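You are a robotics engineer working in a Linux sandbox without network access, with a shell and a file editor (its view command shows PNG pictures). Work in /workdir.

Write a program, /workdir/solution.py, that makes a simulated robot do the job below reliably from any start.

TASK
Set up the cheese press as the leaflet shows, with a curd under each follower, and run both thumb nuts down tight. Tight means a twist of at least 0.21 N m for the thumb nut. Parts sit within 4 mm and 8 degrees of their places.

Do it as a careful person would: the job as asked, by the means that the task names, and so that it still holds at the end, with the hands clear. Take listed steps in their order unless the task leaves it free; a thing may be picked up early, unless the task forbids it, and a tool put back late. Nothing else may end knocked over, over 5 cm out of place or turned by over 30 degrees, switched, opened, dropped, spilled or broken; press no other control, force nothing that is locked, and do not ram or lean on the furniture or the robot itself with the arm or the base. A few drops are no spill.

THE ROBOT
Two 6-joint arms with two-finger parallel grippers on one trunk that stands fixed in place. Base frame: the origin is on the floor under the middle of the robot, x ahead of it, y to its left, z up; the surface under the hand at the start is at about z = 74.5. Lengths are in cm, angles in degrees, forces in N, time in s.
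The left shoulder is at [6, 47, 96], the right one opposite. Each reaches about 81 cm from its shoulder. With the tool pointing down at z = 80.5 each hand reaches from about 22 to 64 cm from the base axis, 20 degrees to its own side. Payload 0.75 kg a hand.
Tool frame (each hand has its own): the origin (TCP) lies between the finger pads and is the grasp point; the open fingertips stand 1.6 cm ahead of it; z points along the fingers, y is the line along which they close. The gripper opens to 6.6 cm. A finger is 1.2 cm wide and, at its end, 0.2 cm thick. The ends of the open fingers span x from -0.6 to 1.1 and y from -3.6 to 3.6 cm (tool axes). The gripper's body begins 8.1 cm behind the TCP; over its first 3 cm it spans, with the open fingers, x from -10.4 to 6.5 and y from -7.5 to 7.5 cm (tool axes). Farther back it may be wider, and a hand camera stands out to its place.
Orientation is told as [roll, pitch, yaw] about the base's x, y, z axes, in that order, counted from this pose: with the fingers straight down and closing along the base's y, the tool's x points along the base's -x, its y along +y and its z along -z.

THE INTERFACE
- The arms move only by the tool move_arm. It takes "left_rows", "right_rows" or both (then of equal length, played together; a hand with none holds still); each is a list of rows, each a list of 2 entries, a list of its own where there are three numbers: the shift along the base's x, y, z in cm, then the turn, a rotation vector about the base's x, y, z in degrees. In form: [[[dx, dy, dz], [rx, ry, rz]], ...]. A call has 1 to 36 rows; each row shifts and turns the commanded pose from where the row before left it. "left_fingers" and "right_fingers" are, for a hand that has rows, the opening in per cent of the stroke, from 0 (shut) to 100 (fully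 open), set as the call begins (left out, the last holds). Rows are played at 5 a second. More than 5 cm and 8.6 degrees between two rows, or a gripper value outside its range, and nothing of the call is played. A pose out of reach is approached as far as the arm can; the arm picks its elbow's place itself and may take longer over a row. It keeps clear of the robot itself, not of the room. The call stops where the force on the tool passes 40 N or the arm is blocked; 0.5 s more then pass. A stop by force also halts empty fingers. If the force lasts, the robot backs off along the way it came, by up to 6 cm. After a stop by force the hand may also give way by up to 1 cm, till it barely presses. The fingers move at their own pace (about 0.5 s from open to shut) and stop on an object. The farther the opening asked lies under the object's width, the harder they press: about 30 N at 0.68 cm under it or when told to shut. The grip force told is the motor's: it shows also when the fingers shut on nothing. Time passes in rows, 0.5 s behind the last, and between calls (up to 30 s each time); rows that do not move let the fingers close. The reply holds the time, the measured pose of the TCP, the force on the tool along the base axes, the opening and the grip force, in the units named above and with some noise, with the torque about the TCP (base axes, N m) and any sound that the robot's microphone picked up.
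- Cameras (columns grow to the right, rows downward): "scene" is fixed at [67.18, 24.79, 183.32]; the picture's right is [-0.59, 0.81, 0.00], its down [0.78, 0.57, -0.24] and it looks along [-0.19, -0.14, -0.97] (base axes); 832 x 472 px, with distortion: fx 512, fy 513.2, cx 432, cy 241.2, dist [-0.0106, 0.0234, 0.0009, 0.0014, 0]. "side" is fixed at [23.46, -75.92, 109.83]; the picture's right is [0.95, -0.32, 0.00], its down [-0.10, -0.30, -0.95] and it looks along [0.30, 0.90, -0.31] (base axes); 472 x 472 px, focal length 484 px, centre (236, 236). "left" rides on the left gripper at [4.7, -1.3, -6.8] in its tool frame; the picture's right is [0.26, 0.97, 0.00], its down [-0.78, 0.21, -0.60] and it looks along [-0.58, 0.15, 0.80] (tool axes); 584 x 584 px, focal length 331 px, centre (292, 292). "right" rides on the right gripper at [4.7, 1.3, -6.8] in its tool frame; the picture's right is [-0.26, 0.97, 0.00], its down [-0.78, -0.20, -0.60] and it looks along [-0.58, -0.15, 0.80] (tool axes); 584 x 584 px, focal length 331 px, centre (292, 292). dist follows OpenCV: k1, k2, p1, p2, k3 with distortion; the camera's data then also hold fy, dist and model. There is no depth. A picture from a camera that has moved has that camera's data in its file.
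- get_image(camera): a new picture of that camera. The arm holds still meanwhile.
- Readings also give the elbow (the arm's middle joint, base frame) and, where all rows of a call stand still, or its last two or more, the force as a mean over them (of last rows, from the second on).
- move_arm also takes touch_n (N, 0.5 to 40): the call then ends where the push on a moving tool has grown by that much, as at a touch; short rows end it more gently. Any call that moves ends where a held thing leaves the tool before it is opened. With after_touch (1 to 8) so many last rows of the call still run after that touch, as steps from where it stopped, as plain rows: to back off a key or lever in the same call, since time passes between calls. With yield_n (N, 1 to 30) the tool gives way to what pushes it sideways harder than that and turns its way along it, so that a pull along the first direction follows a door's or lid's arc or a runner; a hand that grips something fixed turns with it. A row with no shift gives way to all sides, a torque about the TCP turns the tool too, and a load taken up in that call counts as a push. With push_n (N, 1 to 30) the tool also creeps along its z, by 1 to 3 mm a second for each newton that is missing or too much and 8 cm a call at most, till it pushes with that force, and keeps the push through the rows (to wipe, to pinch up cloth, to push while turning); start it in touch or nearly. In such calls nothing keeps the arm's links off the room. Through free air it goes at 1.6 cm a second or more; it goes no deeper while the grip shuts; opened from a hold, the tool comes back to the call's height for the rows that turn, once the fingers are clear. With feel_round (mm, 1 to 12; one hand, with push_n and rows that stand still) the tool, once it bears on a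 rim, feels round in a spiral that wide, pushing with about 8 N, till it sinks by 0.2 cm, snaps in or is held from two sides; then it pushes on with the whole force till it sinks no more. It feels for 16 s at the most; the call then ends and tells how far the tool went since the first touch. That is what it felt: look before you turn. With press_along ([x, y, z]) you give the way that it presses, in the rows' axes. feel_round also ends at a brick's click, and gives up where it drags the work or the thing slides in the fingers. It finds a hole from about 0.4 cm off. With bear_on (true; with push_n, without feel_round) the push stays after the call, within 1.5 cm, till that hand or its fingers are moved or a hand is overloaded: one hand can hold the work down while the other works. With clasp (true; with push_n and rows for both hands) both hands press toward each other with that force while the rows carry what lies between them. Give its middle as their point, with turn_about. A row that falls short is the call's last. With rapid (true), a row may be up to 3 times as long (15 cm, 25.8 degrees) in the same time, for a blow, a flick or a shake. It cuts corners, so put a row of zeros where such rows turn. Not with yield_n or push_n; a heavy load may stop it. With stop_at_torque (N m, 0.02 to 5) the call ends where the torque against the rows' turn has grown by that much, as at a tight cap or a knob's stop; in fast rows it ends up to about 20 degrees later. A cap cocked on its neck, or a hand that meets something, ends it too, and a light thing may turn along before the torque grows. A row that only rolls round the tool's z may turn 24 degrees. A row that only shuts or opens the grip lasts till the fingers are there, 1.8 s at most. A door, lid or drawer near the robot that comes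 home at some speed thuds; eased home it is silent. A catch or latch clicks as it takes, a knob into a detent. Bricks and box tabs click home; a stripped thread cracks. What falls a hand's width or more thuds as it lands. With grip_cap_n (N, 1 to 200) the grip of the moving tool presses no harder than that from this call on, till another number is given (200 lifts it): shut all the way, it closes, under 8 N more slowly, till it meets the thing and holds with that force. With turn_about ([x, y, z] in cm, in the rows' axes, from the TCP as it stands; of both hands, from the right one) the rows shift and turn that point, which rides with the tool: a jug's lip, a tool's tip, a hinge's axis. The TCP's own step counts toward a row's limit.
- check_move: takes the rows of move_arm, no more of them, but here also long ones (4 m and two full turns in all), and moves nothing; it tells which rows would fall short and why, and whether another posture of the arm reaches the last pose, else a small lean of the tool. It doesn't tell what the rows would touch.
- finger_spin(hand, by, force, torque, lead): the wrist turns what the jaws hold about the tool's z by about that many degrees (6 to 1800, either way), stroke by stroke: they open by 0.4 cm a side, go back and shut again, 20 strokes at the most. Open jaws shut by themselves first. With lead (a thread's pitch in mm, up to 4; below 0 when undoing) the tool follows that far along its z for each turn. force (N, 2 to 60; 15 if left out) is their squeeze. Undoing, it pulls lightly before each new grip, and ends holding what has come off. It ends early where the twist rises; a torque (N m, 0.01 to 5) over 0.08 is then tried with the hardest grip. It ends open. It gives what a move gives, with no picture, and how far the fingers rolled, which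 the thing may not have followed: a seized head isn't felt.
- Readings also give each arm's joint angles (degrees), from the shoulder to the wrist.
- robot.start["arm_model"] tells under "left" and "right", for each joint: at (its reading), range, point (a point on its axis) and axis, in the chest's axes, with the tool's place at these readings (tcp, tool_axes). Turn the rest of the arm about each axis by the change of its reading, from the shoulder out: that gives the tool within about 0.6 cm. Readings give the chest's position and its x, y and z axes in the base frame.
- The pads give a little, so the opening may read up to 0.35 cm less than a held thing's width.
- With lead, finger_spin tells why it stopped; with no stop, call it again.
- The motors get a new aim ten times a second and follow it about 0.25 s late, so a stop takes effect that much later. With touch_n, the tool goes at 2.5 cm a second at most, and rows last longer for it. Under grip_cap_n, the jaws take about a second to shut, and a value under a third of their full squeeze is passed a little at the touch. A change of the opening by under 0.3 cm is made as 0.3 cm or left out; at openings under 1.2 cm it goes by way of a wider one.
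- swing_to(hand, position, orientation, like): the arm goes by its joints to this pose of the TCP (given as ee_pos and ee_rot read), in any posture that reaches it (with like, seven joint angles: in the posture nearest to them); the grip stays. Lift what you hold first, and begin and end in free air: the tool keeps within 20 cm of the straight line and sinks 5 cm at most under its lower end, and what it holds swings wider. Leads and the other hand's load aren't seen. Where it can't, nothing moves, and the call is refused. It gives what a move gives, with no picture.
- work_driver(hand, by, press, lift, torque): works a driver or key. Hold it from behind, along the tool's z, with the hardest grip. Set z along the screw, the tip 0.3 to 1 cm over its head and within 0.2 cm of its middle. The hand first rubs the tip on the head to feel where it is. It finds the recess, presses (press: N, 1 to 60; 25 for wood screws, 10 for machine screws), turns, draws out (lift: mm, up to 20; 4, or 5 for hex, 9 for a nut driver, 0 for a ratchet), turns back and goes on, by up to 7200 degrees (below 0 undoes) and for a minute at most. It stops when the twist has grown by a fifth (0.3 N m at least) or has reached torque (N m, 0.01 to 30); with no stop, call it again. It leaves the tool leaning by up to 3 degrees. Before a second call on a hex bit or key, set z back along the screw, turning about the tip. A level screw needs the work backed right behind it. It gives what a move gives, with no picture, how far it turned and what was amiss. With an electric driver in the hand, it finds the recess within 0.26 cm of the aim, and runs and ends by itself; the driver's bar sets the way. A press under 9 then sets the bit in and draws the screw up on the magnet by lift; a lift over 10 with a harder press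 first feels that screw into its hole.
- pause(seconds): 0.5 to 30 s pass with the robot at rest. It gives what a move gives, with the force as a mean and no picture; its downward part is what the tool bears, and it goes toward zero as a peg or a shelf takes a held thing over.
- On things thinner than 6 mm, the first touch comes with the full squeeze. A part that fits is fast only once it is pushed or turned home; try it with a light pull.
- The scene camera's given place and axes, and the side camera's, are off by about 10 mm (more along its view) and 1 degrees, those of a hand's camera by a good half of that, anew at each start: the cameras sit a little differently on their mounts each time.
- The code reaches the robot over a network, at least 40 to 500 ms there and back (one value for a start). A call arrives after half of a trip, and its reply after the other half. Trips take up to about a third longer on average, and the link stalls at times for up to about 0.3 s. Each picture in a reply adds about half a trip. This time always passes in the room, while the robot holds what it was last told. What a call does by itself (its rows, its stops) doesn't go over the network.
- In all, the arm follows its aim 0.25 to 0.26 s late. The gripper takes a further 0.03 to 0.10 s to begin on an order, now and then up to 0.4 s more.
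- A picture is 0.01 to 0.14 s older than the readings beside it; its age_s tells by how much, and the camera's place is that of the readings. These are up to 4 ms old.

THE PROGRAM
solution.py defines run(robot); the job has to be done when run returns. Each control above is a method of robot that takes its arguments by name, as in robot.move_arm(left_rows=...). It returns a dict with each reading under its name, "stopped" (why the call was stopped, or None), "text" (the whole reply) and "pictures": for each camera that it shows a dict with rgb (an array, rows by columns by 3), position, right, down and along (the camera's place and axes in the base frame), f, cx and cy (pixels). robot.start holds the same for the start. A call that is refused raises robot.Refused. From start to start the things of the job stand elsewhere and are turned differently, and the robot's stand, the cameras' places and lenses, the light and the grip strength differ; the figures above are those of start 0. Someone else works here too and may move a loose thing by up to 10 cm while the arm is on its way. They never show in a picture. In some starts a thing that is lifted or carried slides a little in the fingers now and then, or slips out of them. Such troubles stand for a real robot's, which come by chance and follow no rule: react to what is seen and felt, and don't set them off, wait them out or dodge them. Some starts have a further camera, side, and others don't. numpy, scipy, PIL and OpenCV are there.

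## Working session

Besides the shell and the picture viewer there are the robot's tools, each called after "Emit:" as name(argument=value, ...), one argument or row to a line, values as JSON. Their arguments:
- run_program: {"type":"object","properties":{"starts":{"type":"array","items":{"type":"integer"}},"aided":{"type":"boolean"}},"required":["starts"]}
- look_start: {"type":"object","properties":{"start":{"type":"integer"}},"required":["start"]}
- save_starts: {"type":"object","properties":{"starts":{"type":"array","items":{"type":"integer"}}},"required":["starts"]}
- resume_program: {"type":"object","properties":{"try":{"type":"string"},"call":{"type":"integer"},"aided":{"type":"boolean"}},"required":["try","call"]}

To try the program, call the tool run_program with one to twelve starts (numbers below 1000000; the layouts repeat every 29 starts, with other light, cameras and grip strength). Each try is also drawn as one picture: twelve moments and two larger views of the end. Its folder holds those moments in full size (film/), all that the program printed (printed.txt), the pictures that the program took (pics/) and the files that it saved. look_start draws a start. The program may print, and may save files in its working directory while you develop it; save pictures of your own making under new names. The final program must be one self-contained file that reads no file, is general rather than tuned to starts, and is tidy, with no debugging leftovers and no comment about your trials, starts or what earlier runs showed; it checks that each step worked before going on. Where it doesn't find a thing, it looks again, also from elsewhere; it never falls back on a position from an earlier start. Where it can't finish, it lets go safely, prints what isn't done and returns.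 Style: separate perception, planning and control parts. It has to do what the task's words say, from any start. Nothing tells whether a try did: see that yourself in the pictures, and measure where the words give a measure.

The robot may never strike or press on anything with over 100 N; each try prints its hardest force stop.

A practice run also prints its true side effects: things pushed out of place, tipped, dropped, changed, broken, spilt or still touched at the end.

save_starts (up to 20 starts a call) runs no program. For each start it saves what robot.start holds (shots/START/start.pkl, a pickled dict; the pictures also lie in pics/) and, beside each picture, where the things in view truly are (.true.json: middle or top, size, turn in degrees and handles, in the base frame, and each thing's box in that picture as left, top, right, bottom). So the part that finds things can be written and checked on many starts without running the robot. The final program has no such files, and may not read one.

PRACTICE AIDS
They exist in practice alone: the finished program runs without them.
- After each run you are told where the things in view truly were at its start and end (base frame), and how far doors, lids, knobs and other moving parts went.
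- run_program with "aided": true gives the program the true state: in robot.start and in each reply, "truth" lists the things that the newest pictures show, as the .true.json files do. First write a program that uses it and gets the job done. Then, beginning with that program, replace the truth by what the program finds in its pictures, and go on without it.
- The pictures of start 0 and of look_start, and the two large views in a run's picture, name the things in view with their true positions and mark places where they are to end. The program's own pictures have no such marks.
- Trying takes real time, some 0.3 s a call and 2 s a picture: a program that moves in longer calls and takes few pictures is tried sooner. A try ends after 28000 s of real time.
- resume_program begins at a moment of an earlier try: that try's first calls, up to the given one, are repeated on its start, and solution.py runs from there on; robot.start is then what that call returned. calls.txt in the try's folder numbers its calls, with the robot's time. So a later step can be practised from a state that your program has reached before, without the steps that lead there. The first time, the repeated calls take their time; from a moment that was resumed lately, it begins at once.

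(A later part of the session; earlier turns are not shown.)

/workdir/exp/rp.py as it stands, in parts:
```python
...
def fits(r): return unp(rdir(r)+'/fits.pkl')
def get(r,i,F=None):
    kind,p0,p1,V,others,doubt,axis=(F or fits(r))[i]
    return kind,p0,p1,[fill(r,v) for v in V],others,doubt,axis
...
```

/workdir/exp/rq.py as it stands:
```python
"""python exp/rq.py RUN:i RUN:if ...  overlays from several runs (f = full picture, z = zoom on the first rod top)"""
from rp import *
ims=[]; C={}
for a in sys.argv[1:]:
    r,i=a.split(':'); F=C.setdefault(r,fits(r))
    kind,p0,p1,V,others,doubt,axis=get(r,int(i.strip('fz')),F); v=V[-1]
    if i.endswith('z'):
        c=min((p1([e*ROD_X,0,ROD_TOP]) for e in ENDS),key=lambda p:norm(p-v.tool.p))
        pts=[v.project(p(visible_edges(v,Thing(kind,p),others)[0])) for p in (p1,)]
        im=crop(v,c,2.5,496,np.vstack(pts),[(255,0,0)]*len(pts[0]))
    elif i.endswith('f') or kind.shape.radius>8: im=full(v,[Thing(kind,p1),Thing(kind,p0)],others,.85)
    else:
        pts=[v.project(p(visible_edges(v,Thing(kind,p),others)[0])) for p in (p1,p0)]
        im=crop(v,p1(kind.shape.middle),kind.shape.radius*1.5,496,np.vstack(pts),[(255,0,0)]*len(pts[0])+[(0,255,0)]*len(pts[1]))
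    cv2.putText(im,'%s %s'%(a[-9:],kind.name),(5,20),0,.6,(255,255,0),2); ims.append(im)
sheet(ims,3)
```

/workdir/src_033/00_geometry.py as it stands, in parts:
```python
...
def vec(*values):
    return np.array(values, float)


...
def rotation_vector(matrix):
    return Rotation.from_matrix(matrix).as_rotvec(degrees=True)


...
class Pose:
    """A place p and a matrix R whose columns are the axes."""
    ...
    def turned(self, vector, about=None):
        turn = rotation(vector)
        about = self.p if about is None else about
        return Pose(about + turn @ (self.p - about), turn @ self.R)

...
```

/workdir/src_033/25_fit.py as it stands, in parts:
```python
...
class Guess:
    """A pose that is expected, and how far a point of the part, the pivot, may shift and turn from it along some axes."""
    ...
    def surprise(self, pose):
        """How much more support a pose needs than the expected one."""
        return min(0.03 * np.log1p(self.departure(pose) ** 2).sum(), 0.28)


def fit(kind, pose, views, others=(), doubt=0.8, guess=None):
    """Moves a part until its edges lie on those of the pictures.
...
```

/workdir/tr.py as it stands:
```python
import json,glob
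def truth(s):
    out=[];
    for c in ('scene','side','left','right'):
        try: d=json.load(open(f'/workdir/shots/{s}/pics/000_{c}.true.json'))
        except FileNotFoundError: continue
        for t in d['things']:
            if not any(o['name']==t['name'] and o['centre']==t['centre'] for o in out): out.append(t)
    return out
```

View /workdir/v/a.png

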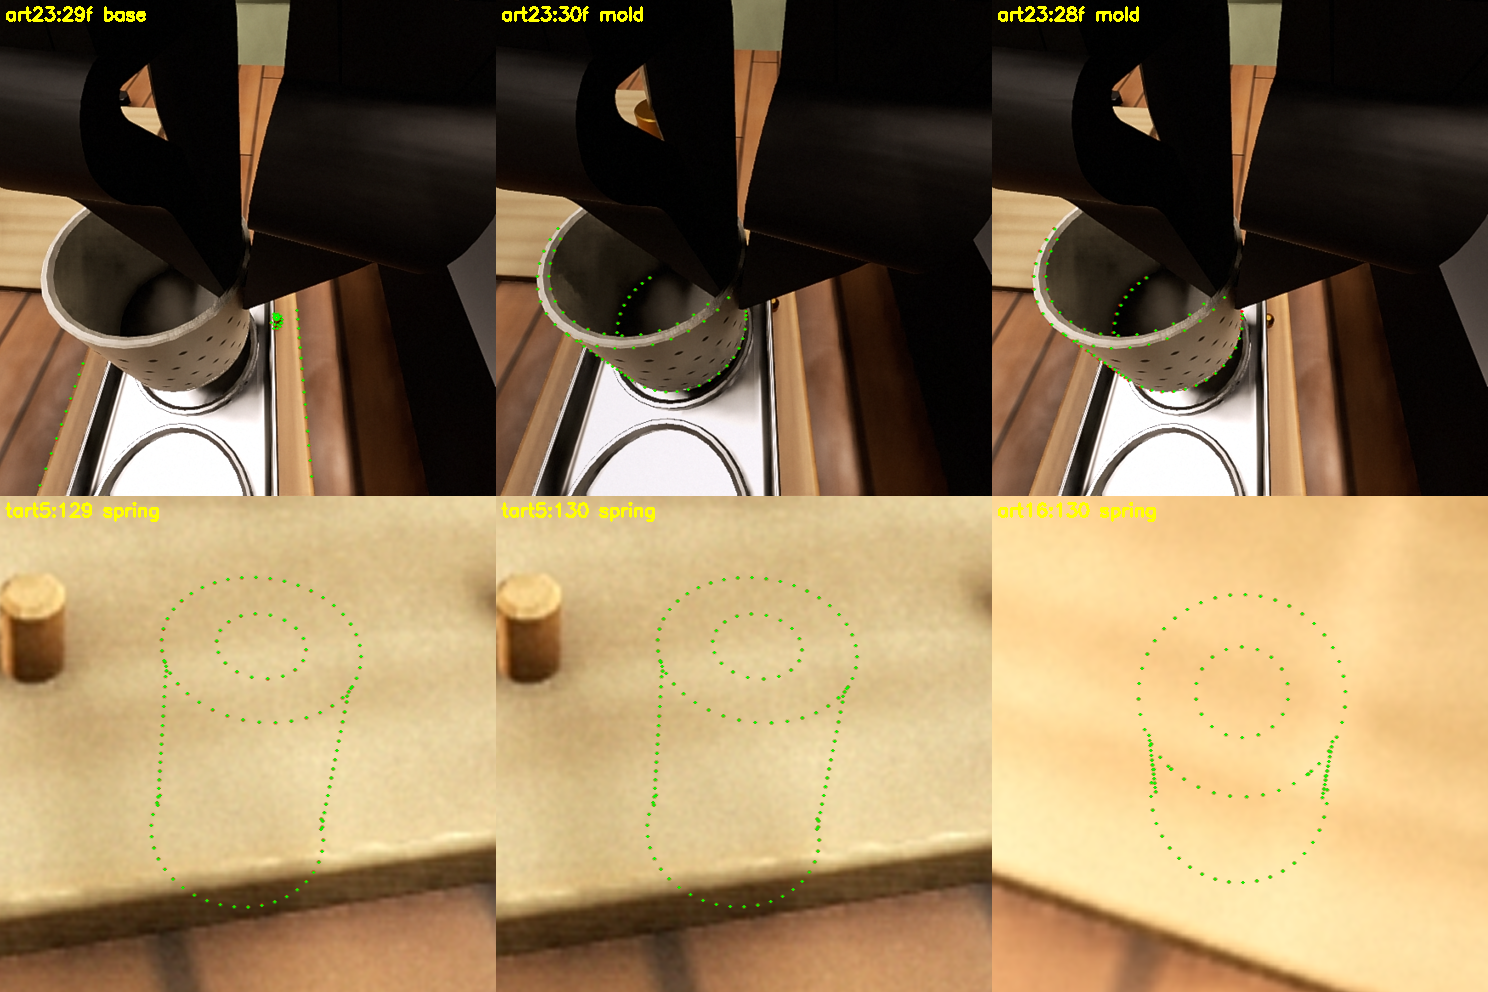

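```bash
cd /workdir; export OMP_NUM_THREADS=1; cat exp/tr.py; python exp/tr.py 033_start23 100 165 "cheese press base" "whey pan" "cheese mold" | cut -c1-200 | head -50; grep -n "^PAN\|^MOLD\|^BASE\|RING_X" -A3 src/10_shapes.py | head -70
```

```text
"""python exp/tr.py RUN a b name... : truth of things in the pictures of calls a..b, when it changes"""
import pickle,sys,numpy as np
st,log=pickle.load(open('/workdir/runs/%s/log.pkl'%sys.argv[1],'rb')); last={}
for i in range(int(sys.argv[2]),min(int(sys.argv[3]),len(log))+1):
    n,k,o=log[i-1]
    if n=='get_image':
        for name in sys.argv[4:]:
            T=[(t.get('middle',t.get('centre')),t.get('yaw'),t.get('tilt')) for t in o.get('truth') or [] if name in t['name']]
            if T and T!=last.get(name): print(i,k['camera'],name,T); last[name]=T
102 left cheese press base [([29.5, 2.1, 83.3], -86.0, 0)]
102 left whey pan [([29.3, 2.1, 78.2], 93.0, 5)]
102 left cheese mold [([48.8, 51.8, 78.5], -176.0, 0), ([51.7, 35.4, 78.5], -10.0, 0)]
116 left cheese mold [([49.2, 51.9, 81.0], -175.0, 0), ([51.7, 35.4, 78.5], -10.0, 0)]
119 left cheese mold [([29.4, -1.7, 84.2], 173.0, 0), ([51.7, 35.4, 78.5], -10.0, 0)]
121 left cheese mold [([29.6, -1.6, 81.7], 172.0, 0), ([51.7, 35.4, 78.5], -10.0, 0)]
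130 left cheese mold [([29.5, -1.7, 84.4], 173.0, 1), ([51.7, 35.4, 78.5], -10.0, 0)]
132 left cheese mold [([29.4, -1.7, 82.1], 172.0, 0), ([51.7, 35.4, 78.5], -10.0, 0)]
139 left cheese mold [([29.7, -1.8, 84.3], 172.0, 1), ([51.7, 35.4, 78.5], -10.0, 0)]
141 left cheese mold [([29.6, -1.7, 82.2], 173.0, 0), ([51.7, 35.4, 78.5], -10.0, 0)]
148 left cheese mold [([29.7, -1.9, 84.2], 174.0, 1), ([51.7, 35.4, 78.5], -10.0, 0)]
150 left cheese mold [([29.6, -1.7, 81.7], 173.0, 0), ([51.7, 35.4, 78.5], -10.0, 0)]
153:DECK, COLLAR_LOW, COLLAR_TOP, ROD_TOP, ROD_X, RING_X = 2.48, 10.4, 11.17, 17.6, 9.7, 3.69
154:PAN_FLOOR, MOLD_FLOOR = 0.34, 0.46
155-ROD = [(0, DECK), (0.68, DECK), (0.68, DECK + 0.7), (0.38, DECK + 0.7), (0.38, COLLAR_LOW), (1.0, COLLAR_LOW),
156-       (1.0, COLLAR_TOP), (0.38, COLLAR_TOP), (0.38, ROD_TOP - 0.1), (0.29, ROD_TOP), (0, ROD_TOP)]
157-PEG = [(0, DECK), (0.375, DECK), (0.375, DECK + 0.62), (0.15, DECK + 0.92), (0, DECK + 0.92)]
--
206:BASE = Kind("base", 1, Shape([block(23.42, 12.92, 0.47, DECK)] + [Solid(ROD, at=(end * ROD_X, 0)) for end in ENDS]
207-                             + [Solid(PEG, at=place) for place in PEG_PLACES], 0.6),
208-            OBLONG, 2.0, (0.15, 0.35, 5.3), (0.08, 0.12, 0.3), flat=True)
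209-BOARD = Kind("board", 2, Shape([block(26.9, 27.9, 0, 1.0)], 1.2), OBLONG, 1.0, (0.18, 0.36, 4.9), (0.2, 0.3, 1.0))
--
213:PAN = Kind("whey pan", 1, Shape([Solid(TRAY, (7.14, 3.86))] + [Solid(RING, at=(end * RING_X, 0)) for end in ENDS], 0.7),
214-           OBLONG, 0.3, (0.07, 0.09, 4.95), (0.07, 0.1, 0.4))
215:MOLD = Kind("mold", 2, Shape([Solid([(0, 0), (2.8, 0), (3.1, 0.32), (3.1, 6), (2.79, 6), (2.8, MOLD_FLOOR), (0, MOLD_FLOOR)])], 0.45),
216-            ROUND, 3.0, (0.14, 0.21, 4.6), (0.08, 0.11, 0.45), (0, 14, 90))
217-CURD = Kind("curd", 2, Shape([Solid([(0, 0), (2.34, 0), (2.61, 0.52), (2.64, 2), (2.61, 3.48), (2.34, 4), (0, 4)])], 0.3),
218-            ROUND, 2.0, (0.04, 0.17, 5.4), (0.07, 0.15, 0.25), (0, 18, 90), reversible=True)
```

```bash
cd /workdir; export OMP_NUM_THREADS=1; grep -v "stopped: None" runs/033_start23/dev.txt | sed -E 's/ +/ /g' | cut -c1-170 | sed -n 64,83p; python exp/tr.py 033_start23 76 103 "cheese press base" "whey pan" | cut -c1-200; sed -n 150,175p src/10_shapes.py; python exp/rq.py 033_start23:16f 033_start23:17f 033_start23:18f 033_start23:19f
```

```text
[68 167s] REACH left whey pan lean 0 roll 0 p [0.3 4.36 2.1 ] cost 0.1 tool tilt 0
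 fit#10 whey pan n1 sup 0.69 k1/2 moved [ 0.03 -0.04 0.08] turned [ 0.4 -0.2 0.1] tilt 0.4 at [65.74 45.07 76.19]
 fit#11 whey pan n2 sup 0.64 k0/2 moved [ 0.01 -0. -0.02] turned [-0. -0.1 -0.1] tilt 0.4 at [65.75 45.07 76.16]
 fit#12 whey pan n1 sup 0.61 k0/1 moved [ 0. -0.04 0. ] turned [ 0. -0. -0.] tilt 0.5 at [65.75 45.03 76.17]
 settle left: 0 calls, miss 0.07 -> 0.07 off [-0.07 -0.04 -0.19] rot [-0. 0.4 0.1]
 play [77 188s] left rows 5 free False at [61.48 45.76 77.48] off [ 0.05 -0.06 0.09] F [6.7, 1.5, 1.8]
 width [(0.24, 32.6)]
 fit#13 whey pan n1 sup 0.65 k0/2 moved [-0.03 -0.13 -0.03] turned [-0.4 0.2 -0.4] tilt 0.1 at [65.62 45.09 78.15]
[80 191s] PUT whey pan lean 1 roll -0 p [0.36 4.35 2.19] to [30.02 1.93 76.81] cost 0.6
 fit#14 whey pan n1 sup 0.66 k13/14 moved [ 0.07 0.08 -0.53] turned [ 2.6 -3.5 1. ] tilt 4.2 at [29.87 2.1 80.86]
 fit#15 base n1 sup 0.77 k0/2 moved [ 0.06 0.04 -0.01] turned [-0. 0. -0.] tilt 0.0 at [30.09 1.97 83.2 ]
 fit#16 whey pan n1 sup 0.64 k0/2 moved [ 0. 0. -0.] turned [-0.1 -0. 0. ] tilt 0.6 at [30.16 1.82 79.66]
 fit#17 base n2 sup 0.63 k0/2 moved [ 0. -0. -0.01] turned [-0. 0. 0.] tilt 0.0 at [30.09 1.97 83.19]
 settle left: 11 calls, miss 0.14 -> 0.07 off [-0.05 -0.03 0.08] rot [-0.2 -0.3 -0.1]
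 play [98 228s] left rows 4 free False at [34.41 1.92 79.66] off [ 0.22 -0.17 0.63] F [-2.9, 4.6, -0.4]
 play [100 232s] left rows 8 free True at [34.97 2.18 87.17] off [ 0.09 -0.05 0.53] F [4.0, -6.2, -0.1]
 fit#18 base n1 sup 0.64 k1/2 moved [-0.01 -0.02 0.08] turned [0.1 0.1 0.2] tilt 0.2 at [30.08 1.95 83.27]
 fit#19 whey pan n1 sup 0.50 k10/14 moved [-0.07 -0.04 0.02] turned [-0.6 -0.1 -1. ] tilt 0.6 at [30.01 1.93 77.71]
 PUT off [-0.04 0.06 -0.06] tilt 0.6
checkpoint 102 time 233.4 cpu 71
80 left cheese press base [([29.6, 2.1, 83.3], -86.0, 0)]
80 left whey pan [([64.7, 45.5, 78.3], -96.0, 0)]
83 left whey pan [([29.2, 2.1, 80.8], 94.0, 1)]
85 left whey pan [([29.5, 1.9, 79.6], 93.0, 3)]
102 left cheese press base [([29.5, 2.1, 83.3], -86.0, 0)]
102 left whey pan [([29.3, 2.1, 78.2], 93.0, 5)]


ENDS = (-1, 1)
DECK, COLLAR_LOW, COLLAR_TOP, ROD_TOP, ROD_X, RING_X = 2.48, 10.4, 11.17, 17.6, 9.7, 3.69
PAN_FLOOR, MOLD_FLOOR = 0.34, 0.46
ROD = [(0, DECK), (0.68, DECK), (0.68, DECK + 0.7), (0.38, DECK + 0.7), (0.38, COLLAR_LOW), (1.0, COLLAR_LOW),
       (1.0, COLLAR_TOP), (0.38, COLLAR_TOP), (0.38, ROD_TOP - 0.1), (0.29, ROD_TOP), (0, ROD_TOP)]
PEG = [(0, DECK), (0.375, DECK), (0.375, DECK + 0.62), (0.15, DECK + 0.92), (0, DECK + 0.92)]
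PEG_PLACES = [(a * x, b * y) for x, y in ((8.29, 2.8), (5.5, 4.99)) for a in ENDS for b in ENDS]
RING = [(3.47, PAN_FLOOR), (3.47, 1.2), (3.34, 1.2), (3.16, 1.0), (3.16, PAN_FLOOR)]
TRAY = [(0, 0), (0.4, 0), (0.56, 0.2), (0.56, 1.63), (0.4, 1.63), (0.4, PAN_FLOOR), (0, PAN_FLOOR)]
ROUND, OBLONG = 0, 180


class Kind:
    """What is known of a part before it is seen.

    period is the turn about its axis that leaves it as it was (0: any). tone and its spread are
    the colour that it shows at the height core. leans are the tilts in which it may come to rest;
    a flat one always stands flat on the table.
    """

    def __init__(self, name, count, shape, period, core=0.0, tone=0, spread=99, leans=(0,), reversible=False, flat=False):
        self.name, self.count, self.shape, self.period, self.reversible = name, count, shape, period, reversible
        self.core, self.tone, self.spread, self.leans, self.flat = Z * core, tone, spread, leans, flat
```

View /workdir/v/a.png

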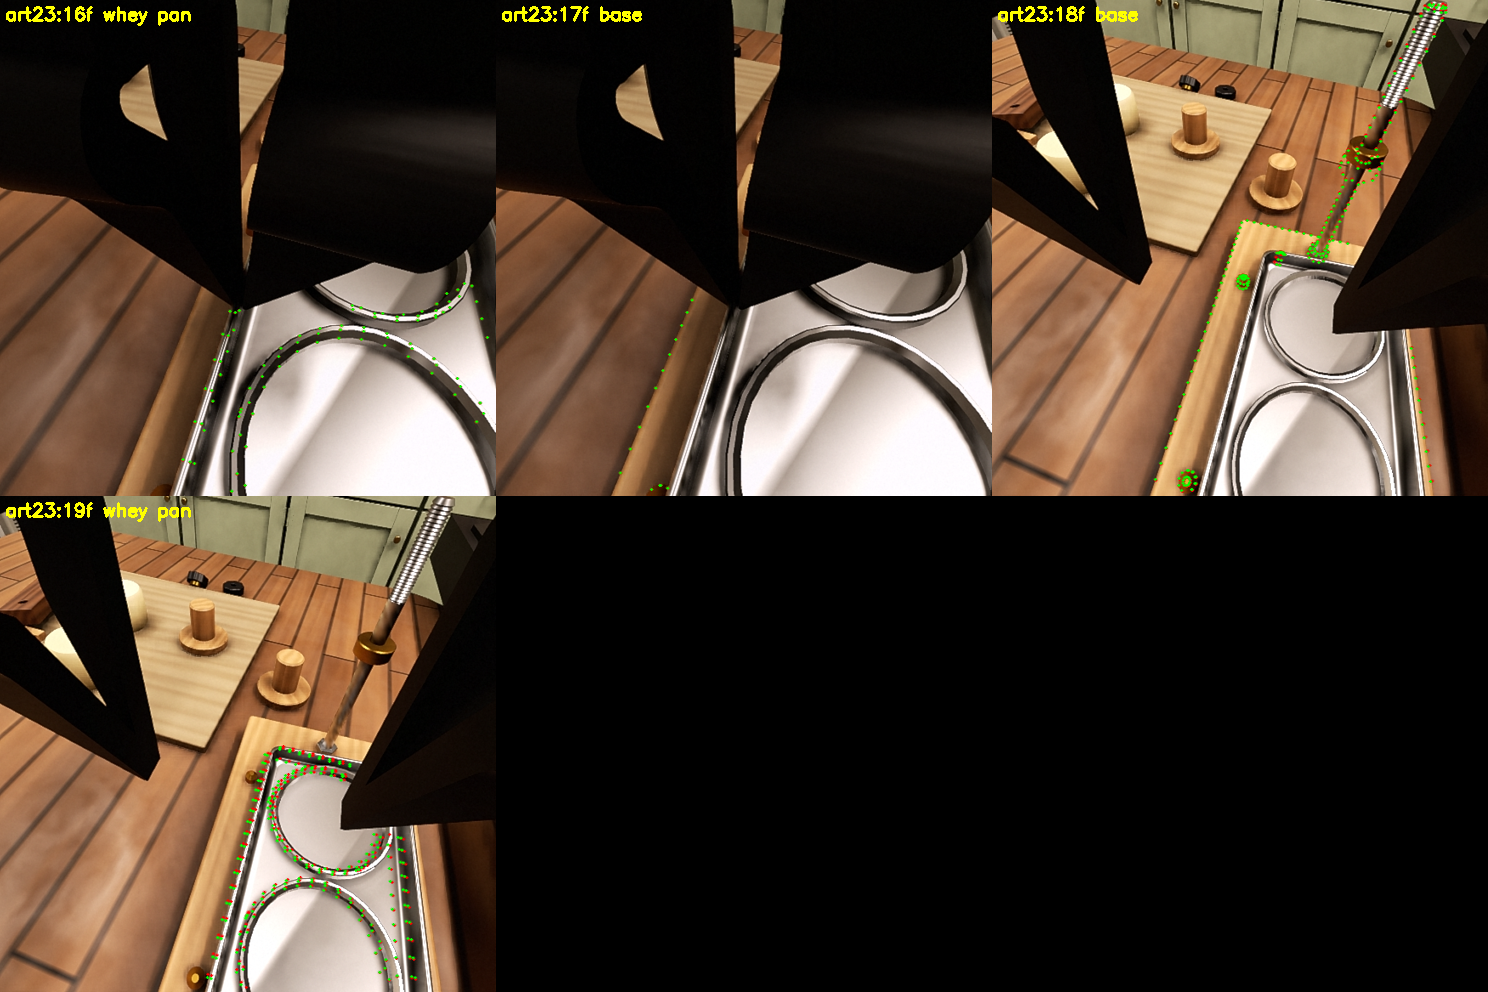

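```bash
cd /workdir; export OMP_NUM_THREADS=1; sed -n 1,30p exp/rp.py; cat > exp/f1.py <<'E'
from rp import *
import time
r='033_start23'; F=fits(r)
for i in (13,14,16,19):
    kind,p0,p1,V,others,guess,ax=get(r,i,F)
    print(i,'final',p1(kind.shape.middle).round(2),round(p1.tilt,1))
    for a in (-6,-3,0,3,6):
        for b in (-3,0,3):
            s=p0@Pose().turned(vec(a,b,0),vec(0,4.4*np.sign(-a),0) if i==19 else guess.pivot)
            p,sup=fit(kind,s,V,others,0.3)
            p,sup=fit(kind,p,V,others,0.05,Guess(p,0.1,1,guess.pivot))
            print('  ',a,b,'%.2f'%sup,'sur %.2f'%guess.surprise(p),p(kind.shape.middle).round(2),rotation_vector(p0.R.T@p.R).round(1))
E
python exp/f1.py
```

```text
from ds import *
import S,glob
def _reg():
    reg={k:v for k,v in vars(S).items() if isinstance(v,(Kind,type)) and not k.startswith('_')}
    reg.update({k+'.shape':v.shape for k,v in reg.items() if isinstance(v,Kind)}); reg['SPY']=reg['REFUSED']=None
    return reg
def unp(f):
    reg=_reg()
    class U(pickle.Unpickler):
        def persistent_load(s,k): return reg[k]
    return U(open(f,'rb')).load()
def rdir(r): return glob.glob('/workdir/runs/%s*'%r)[0] if not r.startswith('/') else r
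_order={}
def fill(r,v):
    if v.rgb is None:
        d=rdir(r)
        if d not in _order:
            log=pickle.load(open(d+'/log.pkl','rb'))[1]; idx=[i+1 for i,c in enumerate(log) if c[0]=='get_image']
            files=[f for f in sorted(glob.glob(d+'/pics/*.png'),key=lambda f:int(f.split('/')[-1].split('_')[0])) if not f.split('/')[-1].startswith('000')]
            _order[d]=dict(zip(idx,files[-len(idx):]))
        v.rgb=cv2.imread(_order[d][v.index])[...,::-1].copy()
    return v
def fits(r): return unp(rdir(r)+'/fits.pkl')
def get(r,i,F=None):
    kind,p0,p1,V,others,doubt,axis=(F or fits(r))[i]
    return kind,p0,p1,[fill(r,v) for v in V],others,doubt,axis
def full(v,things,others=(),scale=1.0):
    im=cv2.resize(v.rgb,None,fx=scale,fy=scale,interpolation=cv2.INTER_CUBIC)
    for t,c in zip(things,((255,0,0),(0,255,0),(0,128,255))):
        for q in (v.project(t.pose(visible_edges(v,t,others)[0]))+.5)*scale-.5: cv2.circle(im,(int(q[0]*16),int(q[1]*16)),14,c,-1,cv2.LINE_AA,4)
13 final [65.62 45.09 78.15] 0.1
   -6 -3 0.26 sur 0.14 [65.65 45.2  78.57] [-3.8 -4.2  0.9]
   -6 0 0.28 sur 0.13 [65.66 45.09 78.54] [-6.1 -0.7  1.1]
   -6 3 0.40 sur 0.17 [65.63 45.08 78.3 ] [-6.7  2.6 -0.3]
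   -3 -3 0.60 sur 0.06 [65.63 45.11 78.12] [-1.4 -0.9 -0.7]
   -3 0 0.64 sur 0.03 [65.63 45.1  78.12] [-0.7  0.4 -0.5]
   -3 3 0.64 sur 0.05 [65.63 45.1  78.09] [-0.9  1.1 -0.6]
   0 -3 0.65 sur 0.03 [65.59 45.06 78.22] [ 0.8  0.3 -0.1]
   0 0 0.65 sur 0.04 [65.59 45.05 78.21] [ 0.9  1.  -0.1]
   0 3 0.65 sur 0.04 [65.59 45.05 78.2 ] [ 0.9  1.4 -0.1]
   3 -3 0.65 sur 0.04 [65.59 45.05 78.23] [ 1.   0.3 -0.1]
   3 0 0.65 sur 0.04 [65.59 45.05 78.21] [ 1.   1.  -0.1]
   3 3 0.65 sur 0.05 [65.59 45.05 78.21] [ 1.2  1.5 -0. ]
   6 -3 0.39 sur 0.16 [65.56 45.11 77.93] [ 7.1 -2.1 -0.4]
   6 0 0.42 sur 0.15 [65.51 45.04 78.03] [6.8 1.5 0.3]
   6 3 0.42 sur 0.15 [65.51 45.03 78.  ] [6.8 3.1 0.2]
14 final [29.87  2.1  80.86] 4.2
   -6 -3 0.30 sur 0.05 [29.66  1.93 81.78] [-5.3 -1.8  0. ]
   -6 0 0.41 sur 0.19 [29.77  2.02 81.16] [-6.5 -2.6 -0.5]
   -6 3 0.26 sur 0.20 [29.63  2.05 81.48] [-7.3  2.2 -1.8]
   -3 -3 0.48 sur 0.20 [29.78  2.02 81.03] [-5.8 -2.9 -0.4]
   -3 0 0.45 sur 0.11 [29.77  2.03 81.01] [-3.1 -0.4 -0.1]
   -3 3 0.38 sur 0.16 [29.86  2.23 81.32] [-1.   4.5  1.1]
   0 -3 0.47 sur 0.11 [29.77  2.02 80.97] [-1.5 -2.6 -0.3]
   0 0 0.70 sur 0.08 [29.82  2.03 80.78] [1.3 0.1 0.3]
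   0 3 0.50 sur 0.15 [29.93  2.26 81.19] [2.7 3.7 1.5]
   3 -3 0.70 sur 0.08 [29.83  2.04 80.8 ] [ 1.6 -0.2  0.4]
   3 0 0.65 sur 0.11 [29.87  2.1  80.87] [3.7 2.2 1. ]
   3 3 0.65 sur 0.11 [29.87  2.1  80.86] [3.7 2.5 1. ]
   6 -3 0.44 sur 0.13 [29.98  1.91 80.72] [ 3.2 -2.1 -0.1]
   6 0 0.53 sur 0.08 [29.93  2.03 80.89] [ 5.7  0.7 -1.2]
   6 3 0.53 sur 0.07 [29.95  2.09 80.99] [ 6.   1.9 -0.8]
16 final [30.16  1.82 79.66] 0.6
   -6 -3 0.36 sur 0.15 [30.08  1.8  79.88] [-5.1 -4.4  1. ]
   -6 0 0.61 sur 0.16 [30.07  1.74 79.56] [-5.1 -0.9 -1.1]
   -6 3 0.57 sur 0.20 [30.07  1.77 79.56] [-5.4  2.9 -1. ]
   -3 -3 0.68 sur 0.10 [30.1   1.75 79.56] [-2.6 -2.3 -0.8]
   -3 0 0.68 sur 0.10 [30.09  1.75 79.56] [-2.5 -2.1 -0.8]
   -3 3 0.64 sur 0.01 [30.15  1.83 79.65] [-0.1  1.1 -0.1]
   0 -3 0.63 sur 0.04 [30.15  1.78 79.59] [ 1.4 -2.2 -0.2]
   0 0 0.63 sur 0.00 [30.16  1.84 79.67] [0.3 0.5 0.1]
   0 3 0.64 sur 0.01 [30.16  1.84 79.66] [ 0.2  1.4 -0. ]
   3 -3 0.62 sur 0.09 [30.16  1.8  79.66] [ 2.3 -2.8  0. ]
   3 0 0.67 sur 0.08 [30.21  1.9  79.8 ] [2.4 0.8 0.5]
   3 3 0.66 sur 0.09 [30.21  1.91 79.76] [2.  2.8 0.4]
   6 -3 0.41 sur 0.15 [30.29  1.6  79.13] [ 6.1 -4.2 -0.9]
   6 0 0.35 sur 0.16 [30.29  1.78 79.27] [ 7.8 -0.7 -1.4]
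   6 3 0.35 sur 0.06 [30.3   1.9  79.36] [ 4.6  2.9 -0.4]
19 final [30.01  1.93 77.71] 0.6
   -6 -3 0.44 sur 0.15 [30.1   2.05 78.03] [-5.7 -1.3 -1.1]
   -6 0 0.50 sur 0.10 [30.    1.97 77.99] [-3.7 -0.6 -0.6]
   -6 3 0.57 sur 0.15 [29.98  1.96 78.22] [-4.4  1.3 -1.4]
   -3 -3 0.54 sur 0.05 [30.    1.92 77.74] [-1.1 -2.7 -1.1]
   -3 0 0.55 sur 0.05 [30.    1.92 77.85] [-1.5  0.3 -1. ]
   -3 3 0.58 sur 0.13 [30.02  2.   78.26] [-0.7  2.8 -1.1]
   0 -3 0.48 sur 0.09 [30.01  1.99 77.51] [ 1.8 -3.3 -0.5]
   0 0 0.49 sur 0.02 [30.02  1.94 77.73] [ 0.4 -0.6 -1.1]
   0 3 0.43 sur 0.06 [30.06  1.96 77.69] [ 3.1  1.9 -0.9]
   3 -3 0.62 sur 0.06 [29.87  1.92 77.8 ] [ 1.3 -1.5 -1.1]
   3 0 0.62 sur 0.06 [29.87  1.92 77.81] [ 1.5 -1.  -1.1]
   3 3 0.59 sur 0.05 [29.88  1.88 77.7 ] [ 2.   0.9 -1.1]
   6 -3 0.64 sur 0.13 [29.89  2.07 78.03] [ 3.5 -2.  -1. ]
   6 0 0.64 sur 0.08 [29.88  1.96 77.9 ] [ 2.3 -0.7 -1. ]
   6 3 0.58 sur 0.13 [29.89  1.83 77.94] [ 2.6  2.7 -1.1]
```

```bash
cd /workdir; grep -h "fit#.*whey pan" runs/033_start23/dev.txt | sed -E 's/ +/ /g' | cut -c1-150; echo; echo "post-put pan fits, all runs:"; for f in runs/03[123]_start*/dev.txt; do grep -A30 "PUT whey pan" $f | grep -B1 -m1 "PUT off" | head -1| sed -E 's/ +/ /g' | cut -c1-120; done; echo "held pan at hover:";  for f in runs/03[123]_start*/dev.txt; do grep -A30 "PUT whey pan" $f | grep -m1 "fit#.*whey pan" | sed -E 's/ +/ /g' | cut -c1-120; done
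```

```text
 fit#10 whey pan n1 sup 0.69 k1/2 moved [ 0.03 -0.04 0.08] turned [ 0.4 -0.2 0.1] tilt 0.4 at [65.74 45.07 76.19]
 fit#11 whey pan n2 sup 0.64 k0/2 moved [ 0.01 -0. -0.02] turned [-0. -0.1 -0.1] tilt 0.4 at [65.75 45.07 76.16]
 fit#12 whey pan n1 sup 0.61 k0/1 moved [ 0. -0.04 0. ] turned [ 0. -0. -0.] tilt 0.5 at [65.75 45.03 76.17]
 fit#13 whey pan n1 sup 0.65 k0/2 moved [-0.03 -0.13 -0.03] turned [-0.4 0.2 -0.4] tilt 0.1 at [65.62 45.09 78.15]
 fit#14 whey pan n1 sup 0.66 k13/14 moved [ 0.07 0.08 -0.53] turned [ 2.6 -3.5 1. ] tilt 4.2 at [29.87 2.1 80.86]
 fit#16 whey pan n1 sup 0.64 k0/2 moved [ 0. 0. -0.] turned [-0.1 -0. 0. ] tilt 0.6 at [30.16 1.82 79.66]
 fit#19 whey pan n1 sup 0.50 k10/14 moved [-0.07 -0.04 0.02] turned [-0.6 -0.1 -1. ] tilt 0.6 at [30.01 1.93 77.71]
 fit#53 whey pan n5 sup 0.65 k0/2 moved [-0.25 0.09 0.01] turned [-0.2 0.2 -0.2] tilt 1.0 at [29.76 2.02 77.61]
 fit#87 whey pan n5 sup 0.72 k1/2 moved [-0.14 -0.02 0.41] turned [-0.2 4.7 0.4] tilt 4.6 at [29.88 1.9 78. ]

post-put pan fits, all runs:
 fit#19 whey pan n1 sup 0.77 k0/2 moved [-0. -0.14 0.03] turned [-0. 0.1 0.2] tilt 0.1 at [28.23 -0.12 77.67]
 fit#27 whey pan n1 sup 0.73 k1/2 moved [0.04 0.07 0.16] turned [-0.3 -0. -0. ] tilt 0.3 at [29.24 0.53 78.01]
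 fit#19 whey pan n1 sup 0.78 k1/2 moved [-0.14 0.12 -0.01] turned [ 0.1 -0.1 0.5] tilt 0.1 at [29.36 -4.67 77.67]
 fit#19 whey pan n1 sup 0.83 k0/2 moved [0.05 0.03 0.03] turned [ 0.1 -0.1 -0. ] tilt 0.2 at [28.33 7.01 77.76]
 fit#42 whey pan n1 sup 0.79 k0/2 moved [-0.07 0.14 0.06] turned [ 0.1 -0.3 -0.4] tilt 0.3 at [34.47 2.02 77.72]
 fit#19 whey pan n1 sup 0.71 k0/2 moved [-0.05 0.23 0.06] turned [-0.2 -0.5 -0.2] tilt 0.5 at [35.76 1.31 77.83]
 fit#14 whey pan n1 sup 0.77 k0/2 moved [0.02 0.13 0. ] turned [0.1 0.2 0. ] tilt 0.2 at [38.84 25.78 75.32]
 fit#19 whey pan n1 sup 0.83 k1/2 moved [0.04 0.02 0.11] turned [ 0.1 -0.4 0.3] tilt 0.4 at [30.21 2.65 77.82]
 fit#19 whey pan n1 sup 0.78 k0/2 moved [-0.06 0.01 -0.02] turned [-0.1 -0.1 -0.5] tilt 0.2 at [31.46 2.2 77.82]
 fit#19 whey pan n1 sup 0.73 k0/2 moved [-0.05 0.02 -0.04] turned [ 0.3 0.3 -0.3] tilt 0.4 at [29.05 1.07 77.82]
 fit#19 whey pan n1 sup 0.75 k1/2 moved [-0.01 -0.11 -0.02] turned [ 0.6 -0.3 0.1] tilt 0.7 at [28.91 1.42 77.63]
 fit#14 whey pan n1 sup 0.72 k0/2 moved [ 0.2 0.26 -0.08] turned [-0.1 -0.1 -1. ] tilt 0.1 at [38.48 30.19 75.23]
 fit#25 whey pan n1 sup 0.72 k1/2 moved [-0.08 0. 0.21] turned [-0.3 0.4 -0.5] tilt 0.5 at [29.37 0.54 78.05]
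 fit#19 whey pan n1 sup 0.78 k1/2 moved [ 0.14 -0. -0. ] turned [ 0.1 -0.4 0.1] tilt 0.4 at [28.09 -0.06 77.68]
 fit#19 whey pan n1 sup 0.79 k1/2 moved [0.08 0. 0. ] turned [-0.1 -0.1 0.1] tilt 0.1 at [29.47 -5.07 77.74]
 fit#19 whey pan n1 sup 0.77 k0/2 moved [ 0. -0.02 -0.07] turned [ 0. -0.4 0.2] tilt 0.4 at [28.02 6.74 77.84]
 fit#62 whey pan n1 sup 0.77 k0/2 moved [-0.06 0.13 0.04] turned [ 0.1 -0.2 -0.5] tilt 0.3 at [33.87 1.52 77.7 ]
 fit#19 whey pan n1 sup 0.69 k1/2 moved [-0.09 0.1 0.04] turned [ 0.3 0.5 -0.2] tilt 0.6 at [35.72 1.29 77.86]
 fit#20 whey pan n1 sup 0.73 k1/2 moved [0.01 0. 0.12] turned [-0.1 0.4 -0.4] tilt 0.4 at [30.36 0.03 77.87]
 fit#19 whey pan n1 sup 0.50 k10/14 moved [-0.07 -0.04 0.02] turned [-0.6 -0.1 -1. ] tilt 0.6 at [30.01 1.93 77.71]
 fit#19 whey pan n1 sup 0.76 k0/2 moved [-0.04 0.04 0.02] turned [-0.1 -0.2 -0.6] tilt 0.2 at [31.81 2.07 77.83]
 fit#19 whey pan n1 sup 0.75 k0/2 moved [-0. 0.04 -0.01] turned [ 0.2 -0. -0.3] tilt 0.2 at [28.92 1. 77.79]
 fit#20 whey pan n1 sup 0.75 k0/2 moved [ 0. -0.01 -0.02] turned [ 0.6 -0.1 0.1] tilt 0.6 at [29.1 1.43 77.75]
 fit#32 whey pan n1 sup 0.76 k0/2 moved [0. 0.05 0.03] turned [0.1 0.1 0.4] tilt 0.1 at [ 46.05 -48.01 75.35]
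held pan at hover:
 fit#14 whey pan n1 sup 0.76 k0/2 moved [ 0. 0.01 -0.01] turned [-0.1 -0. -0. ] tilt 0.2 at [28.1 0.08 81.48]
 fit#14 whey pan n1 sup 0.64 k0/2 moved [ 0.03 0.01 -0.01] turned [ 0.4 -0.3 0.4] tilt 0.6 at [28.85 0.28 81.64]
 fit#14 whey pan n1 sup 0.70 k0/2 moved [ 0.01 0.01 -0.03] turned [0. 0.3 0.1] tilt 0.7 at [29.28 -4.53 81.25]
 fit#14 whey pan n1 sup 0.74 k1/2 moved [-0.02 -0.03 -0.06] turned [-0. -0.2 -0.2] tilt 0.1 at [28.23 7.05 81.3 ]
 fit#36 whey pan n1 sup 0.80 k1/2 moved [ 0.03 -0.04 -0.01] turned [-0.4 -0.1 0.4] tilt 0.5 at [34.34 2.01 81.56]
 fit#14 whey pan n1 sup 0.64 k0/2 moved [ 0. 0.01 -0.03] turned [0.1 0.2 0. ] tilt 0.3 at [35.64 1.04 81.74]
 fit#14 whey pan n1 sup 0.77 k0/2 moved [0.02 0.13 0. ] turned [0.1 0.2 0. ] tilt 0.2 at [38.84 25.78 75.32]
 fit#14 whey pan n1 sup 0.68 k0/2 moved [ 0.03 0.05 -0.17] turned [ 0.3 -1.5 0.4] tilt 1.4 at [29.93 2.61 81.15]
 fit#14 whey pan n1 sup 0.68 k0/2 moved [-0. 0. -0.01] turned [0.1 0.1 0. ] tilt 0.4 at [31.35 2.05 81.41]
 fit#14 whey pan n1 sup 0.59 k0/2 moved [-0.07 0.15 -0.27] turned [0.4 2.6 0.4] tilt 3.2 at [28.88 1.35 80.9 ]
 fit#14 whey pan n1 sup 0.56 k0/2 moved [ 0. -0. -0.01] turned [ 0.1 -0.2 -0. ] tilt 0.3 at [28.99 1.43 81.77]
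 fit#14 whey pan n1 sup 0.72 k0/2 moved [ 0.2 0.26 -0.08] turned [-0.1 -0.1 -1. ] tilt 0.1 at [38.48 30.19 75.23]
 fit#14 whey pan n1 sup 0.73 k0/2 moved [ 0.01 -0. -0.02] turned [-0.2 0.2 0.1] tilt 0.4 at [29.1 0.2 81.66]
 fit#14 whey pan n1 sup 0.76 k0/2 moved [ 0. 0. -0.01] turned [ 0. -0. 0.1] tilt 0.3 at [27.92 -0.04 81.4 ]
 fit#14 whey pan n1 sup 0.63 k1/2 moved [-0.05 -0.06 -0.08] turned [-0.3 -0.6 0.1] tilt 0.5 at [29.42 -4.93 81.53]
 fit#14 whey pan n1 sup 0.71 k1/2 moved [ 0. -0. 0.03] turned [-0. 0.2 -0.1] tilt 0.4 at [27.96 6.53 81.72]
 fit#57 whey pan n1 sup 0.73 k0/2 moved [ 0.01 0. -0. ] turned [ 0.2 -0.6 0. ] tilt 0.1 at [33.8 1.54 81.68]
 fit#14 whey pan n1 sup 0.68 k1/2 moved [-0.04 0.02 -0. ] turned [ 0.3 0.5 -0.5] tilt 0.8 at [35.55 0.92 81.62]
 fit#14 whey pan n1 sup 0.60 k0/2 moved [0.01 0. 0.02] turned [ 0.1 -0.9 0.1] tilt 0.5 at [30.24 0.04 81.4 ]
 fit#14 whey pan n1 sup 0.66 k13/14 moved [ 0.07 0.08 -0.53] turned [ 2.6 -3.5 1. ] tilt 4.2 at [29.87 2.1 80.86]
 fit#14 whey pan n1 sup 0.69 k0/2 moved [-0. 0. -0.02] turned [0.1 0.1 0. ] tilt 0.4 at [31.72 2.08 81.56]
 fit#14 whey pan n1 sup 0.66 k0/2 moved [ 0. -0. -0.02] turned [-0.1 0. 0.1] tilt 0.4 at [28.98 1.17 81.57]
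 fit#14 whey pan n1 sup 0.57 k0/2 moved [ 0. -0.01 -0.04] turned [-0.1 -0.4 -0. ] tilt 0.4 at [29.29 1.76 81.57]
 fit#30 whey pan n1 sup 0.72 k1/2 moved [ 0.03 0.13 -0.05] turned [-3.5 -1.1 -0.2] tilt 4.1 at [30.36 -0.41 81.18]
```

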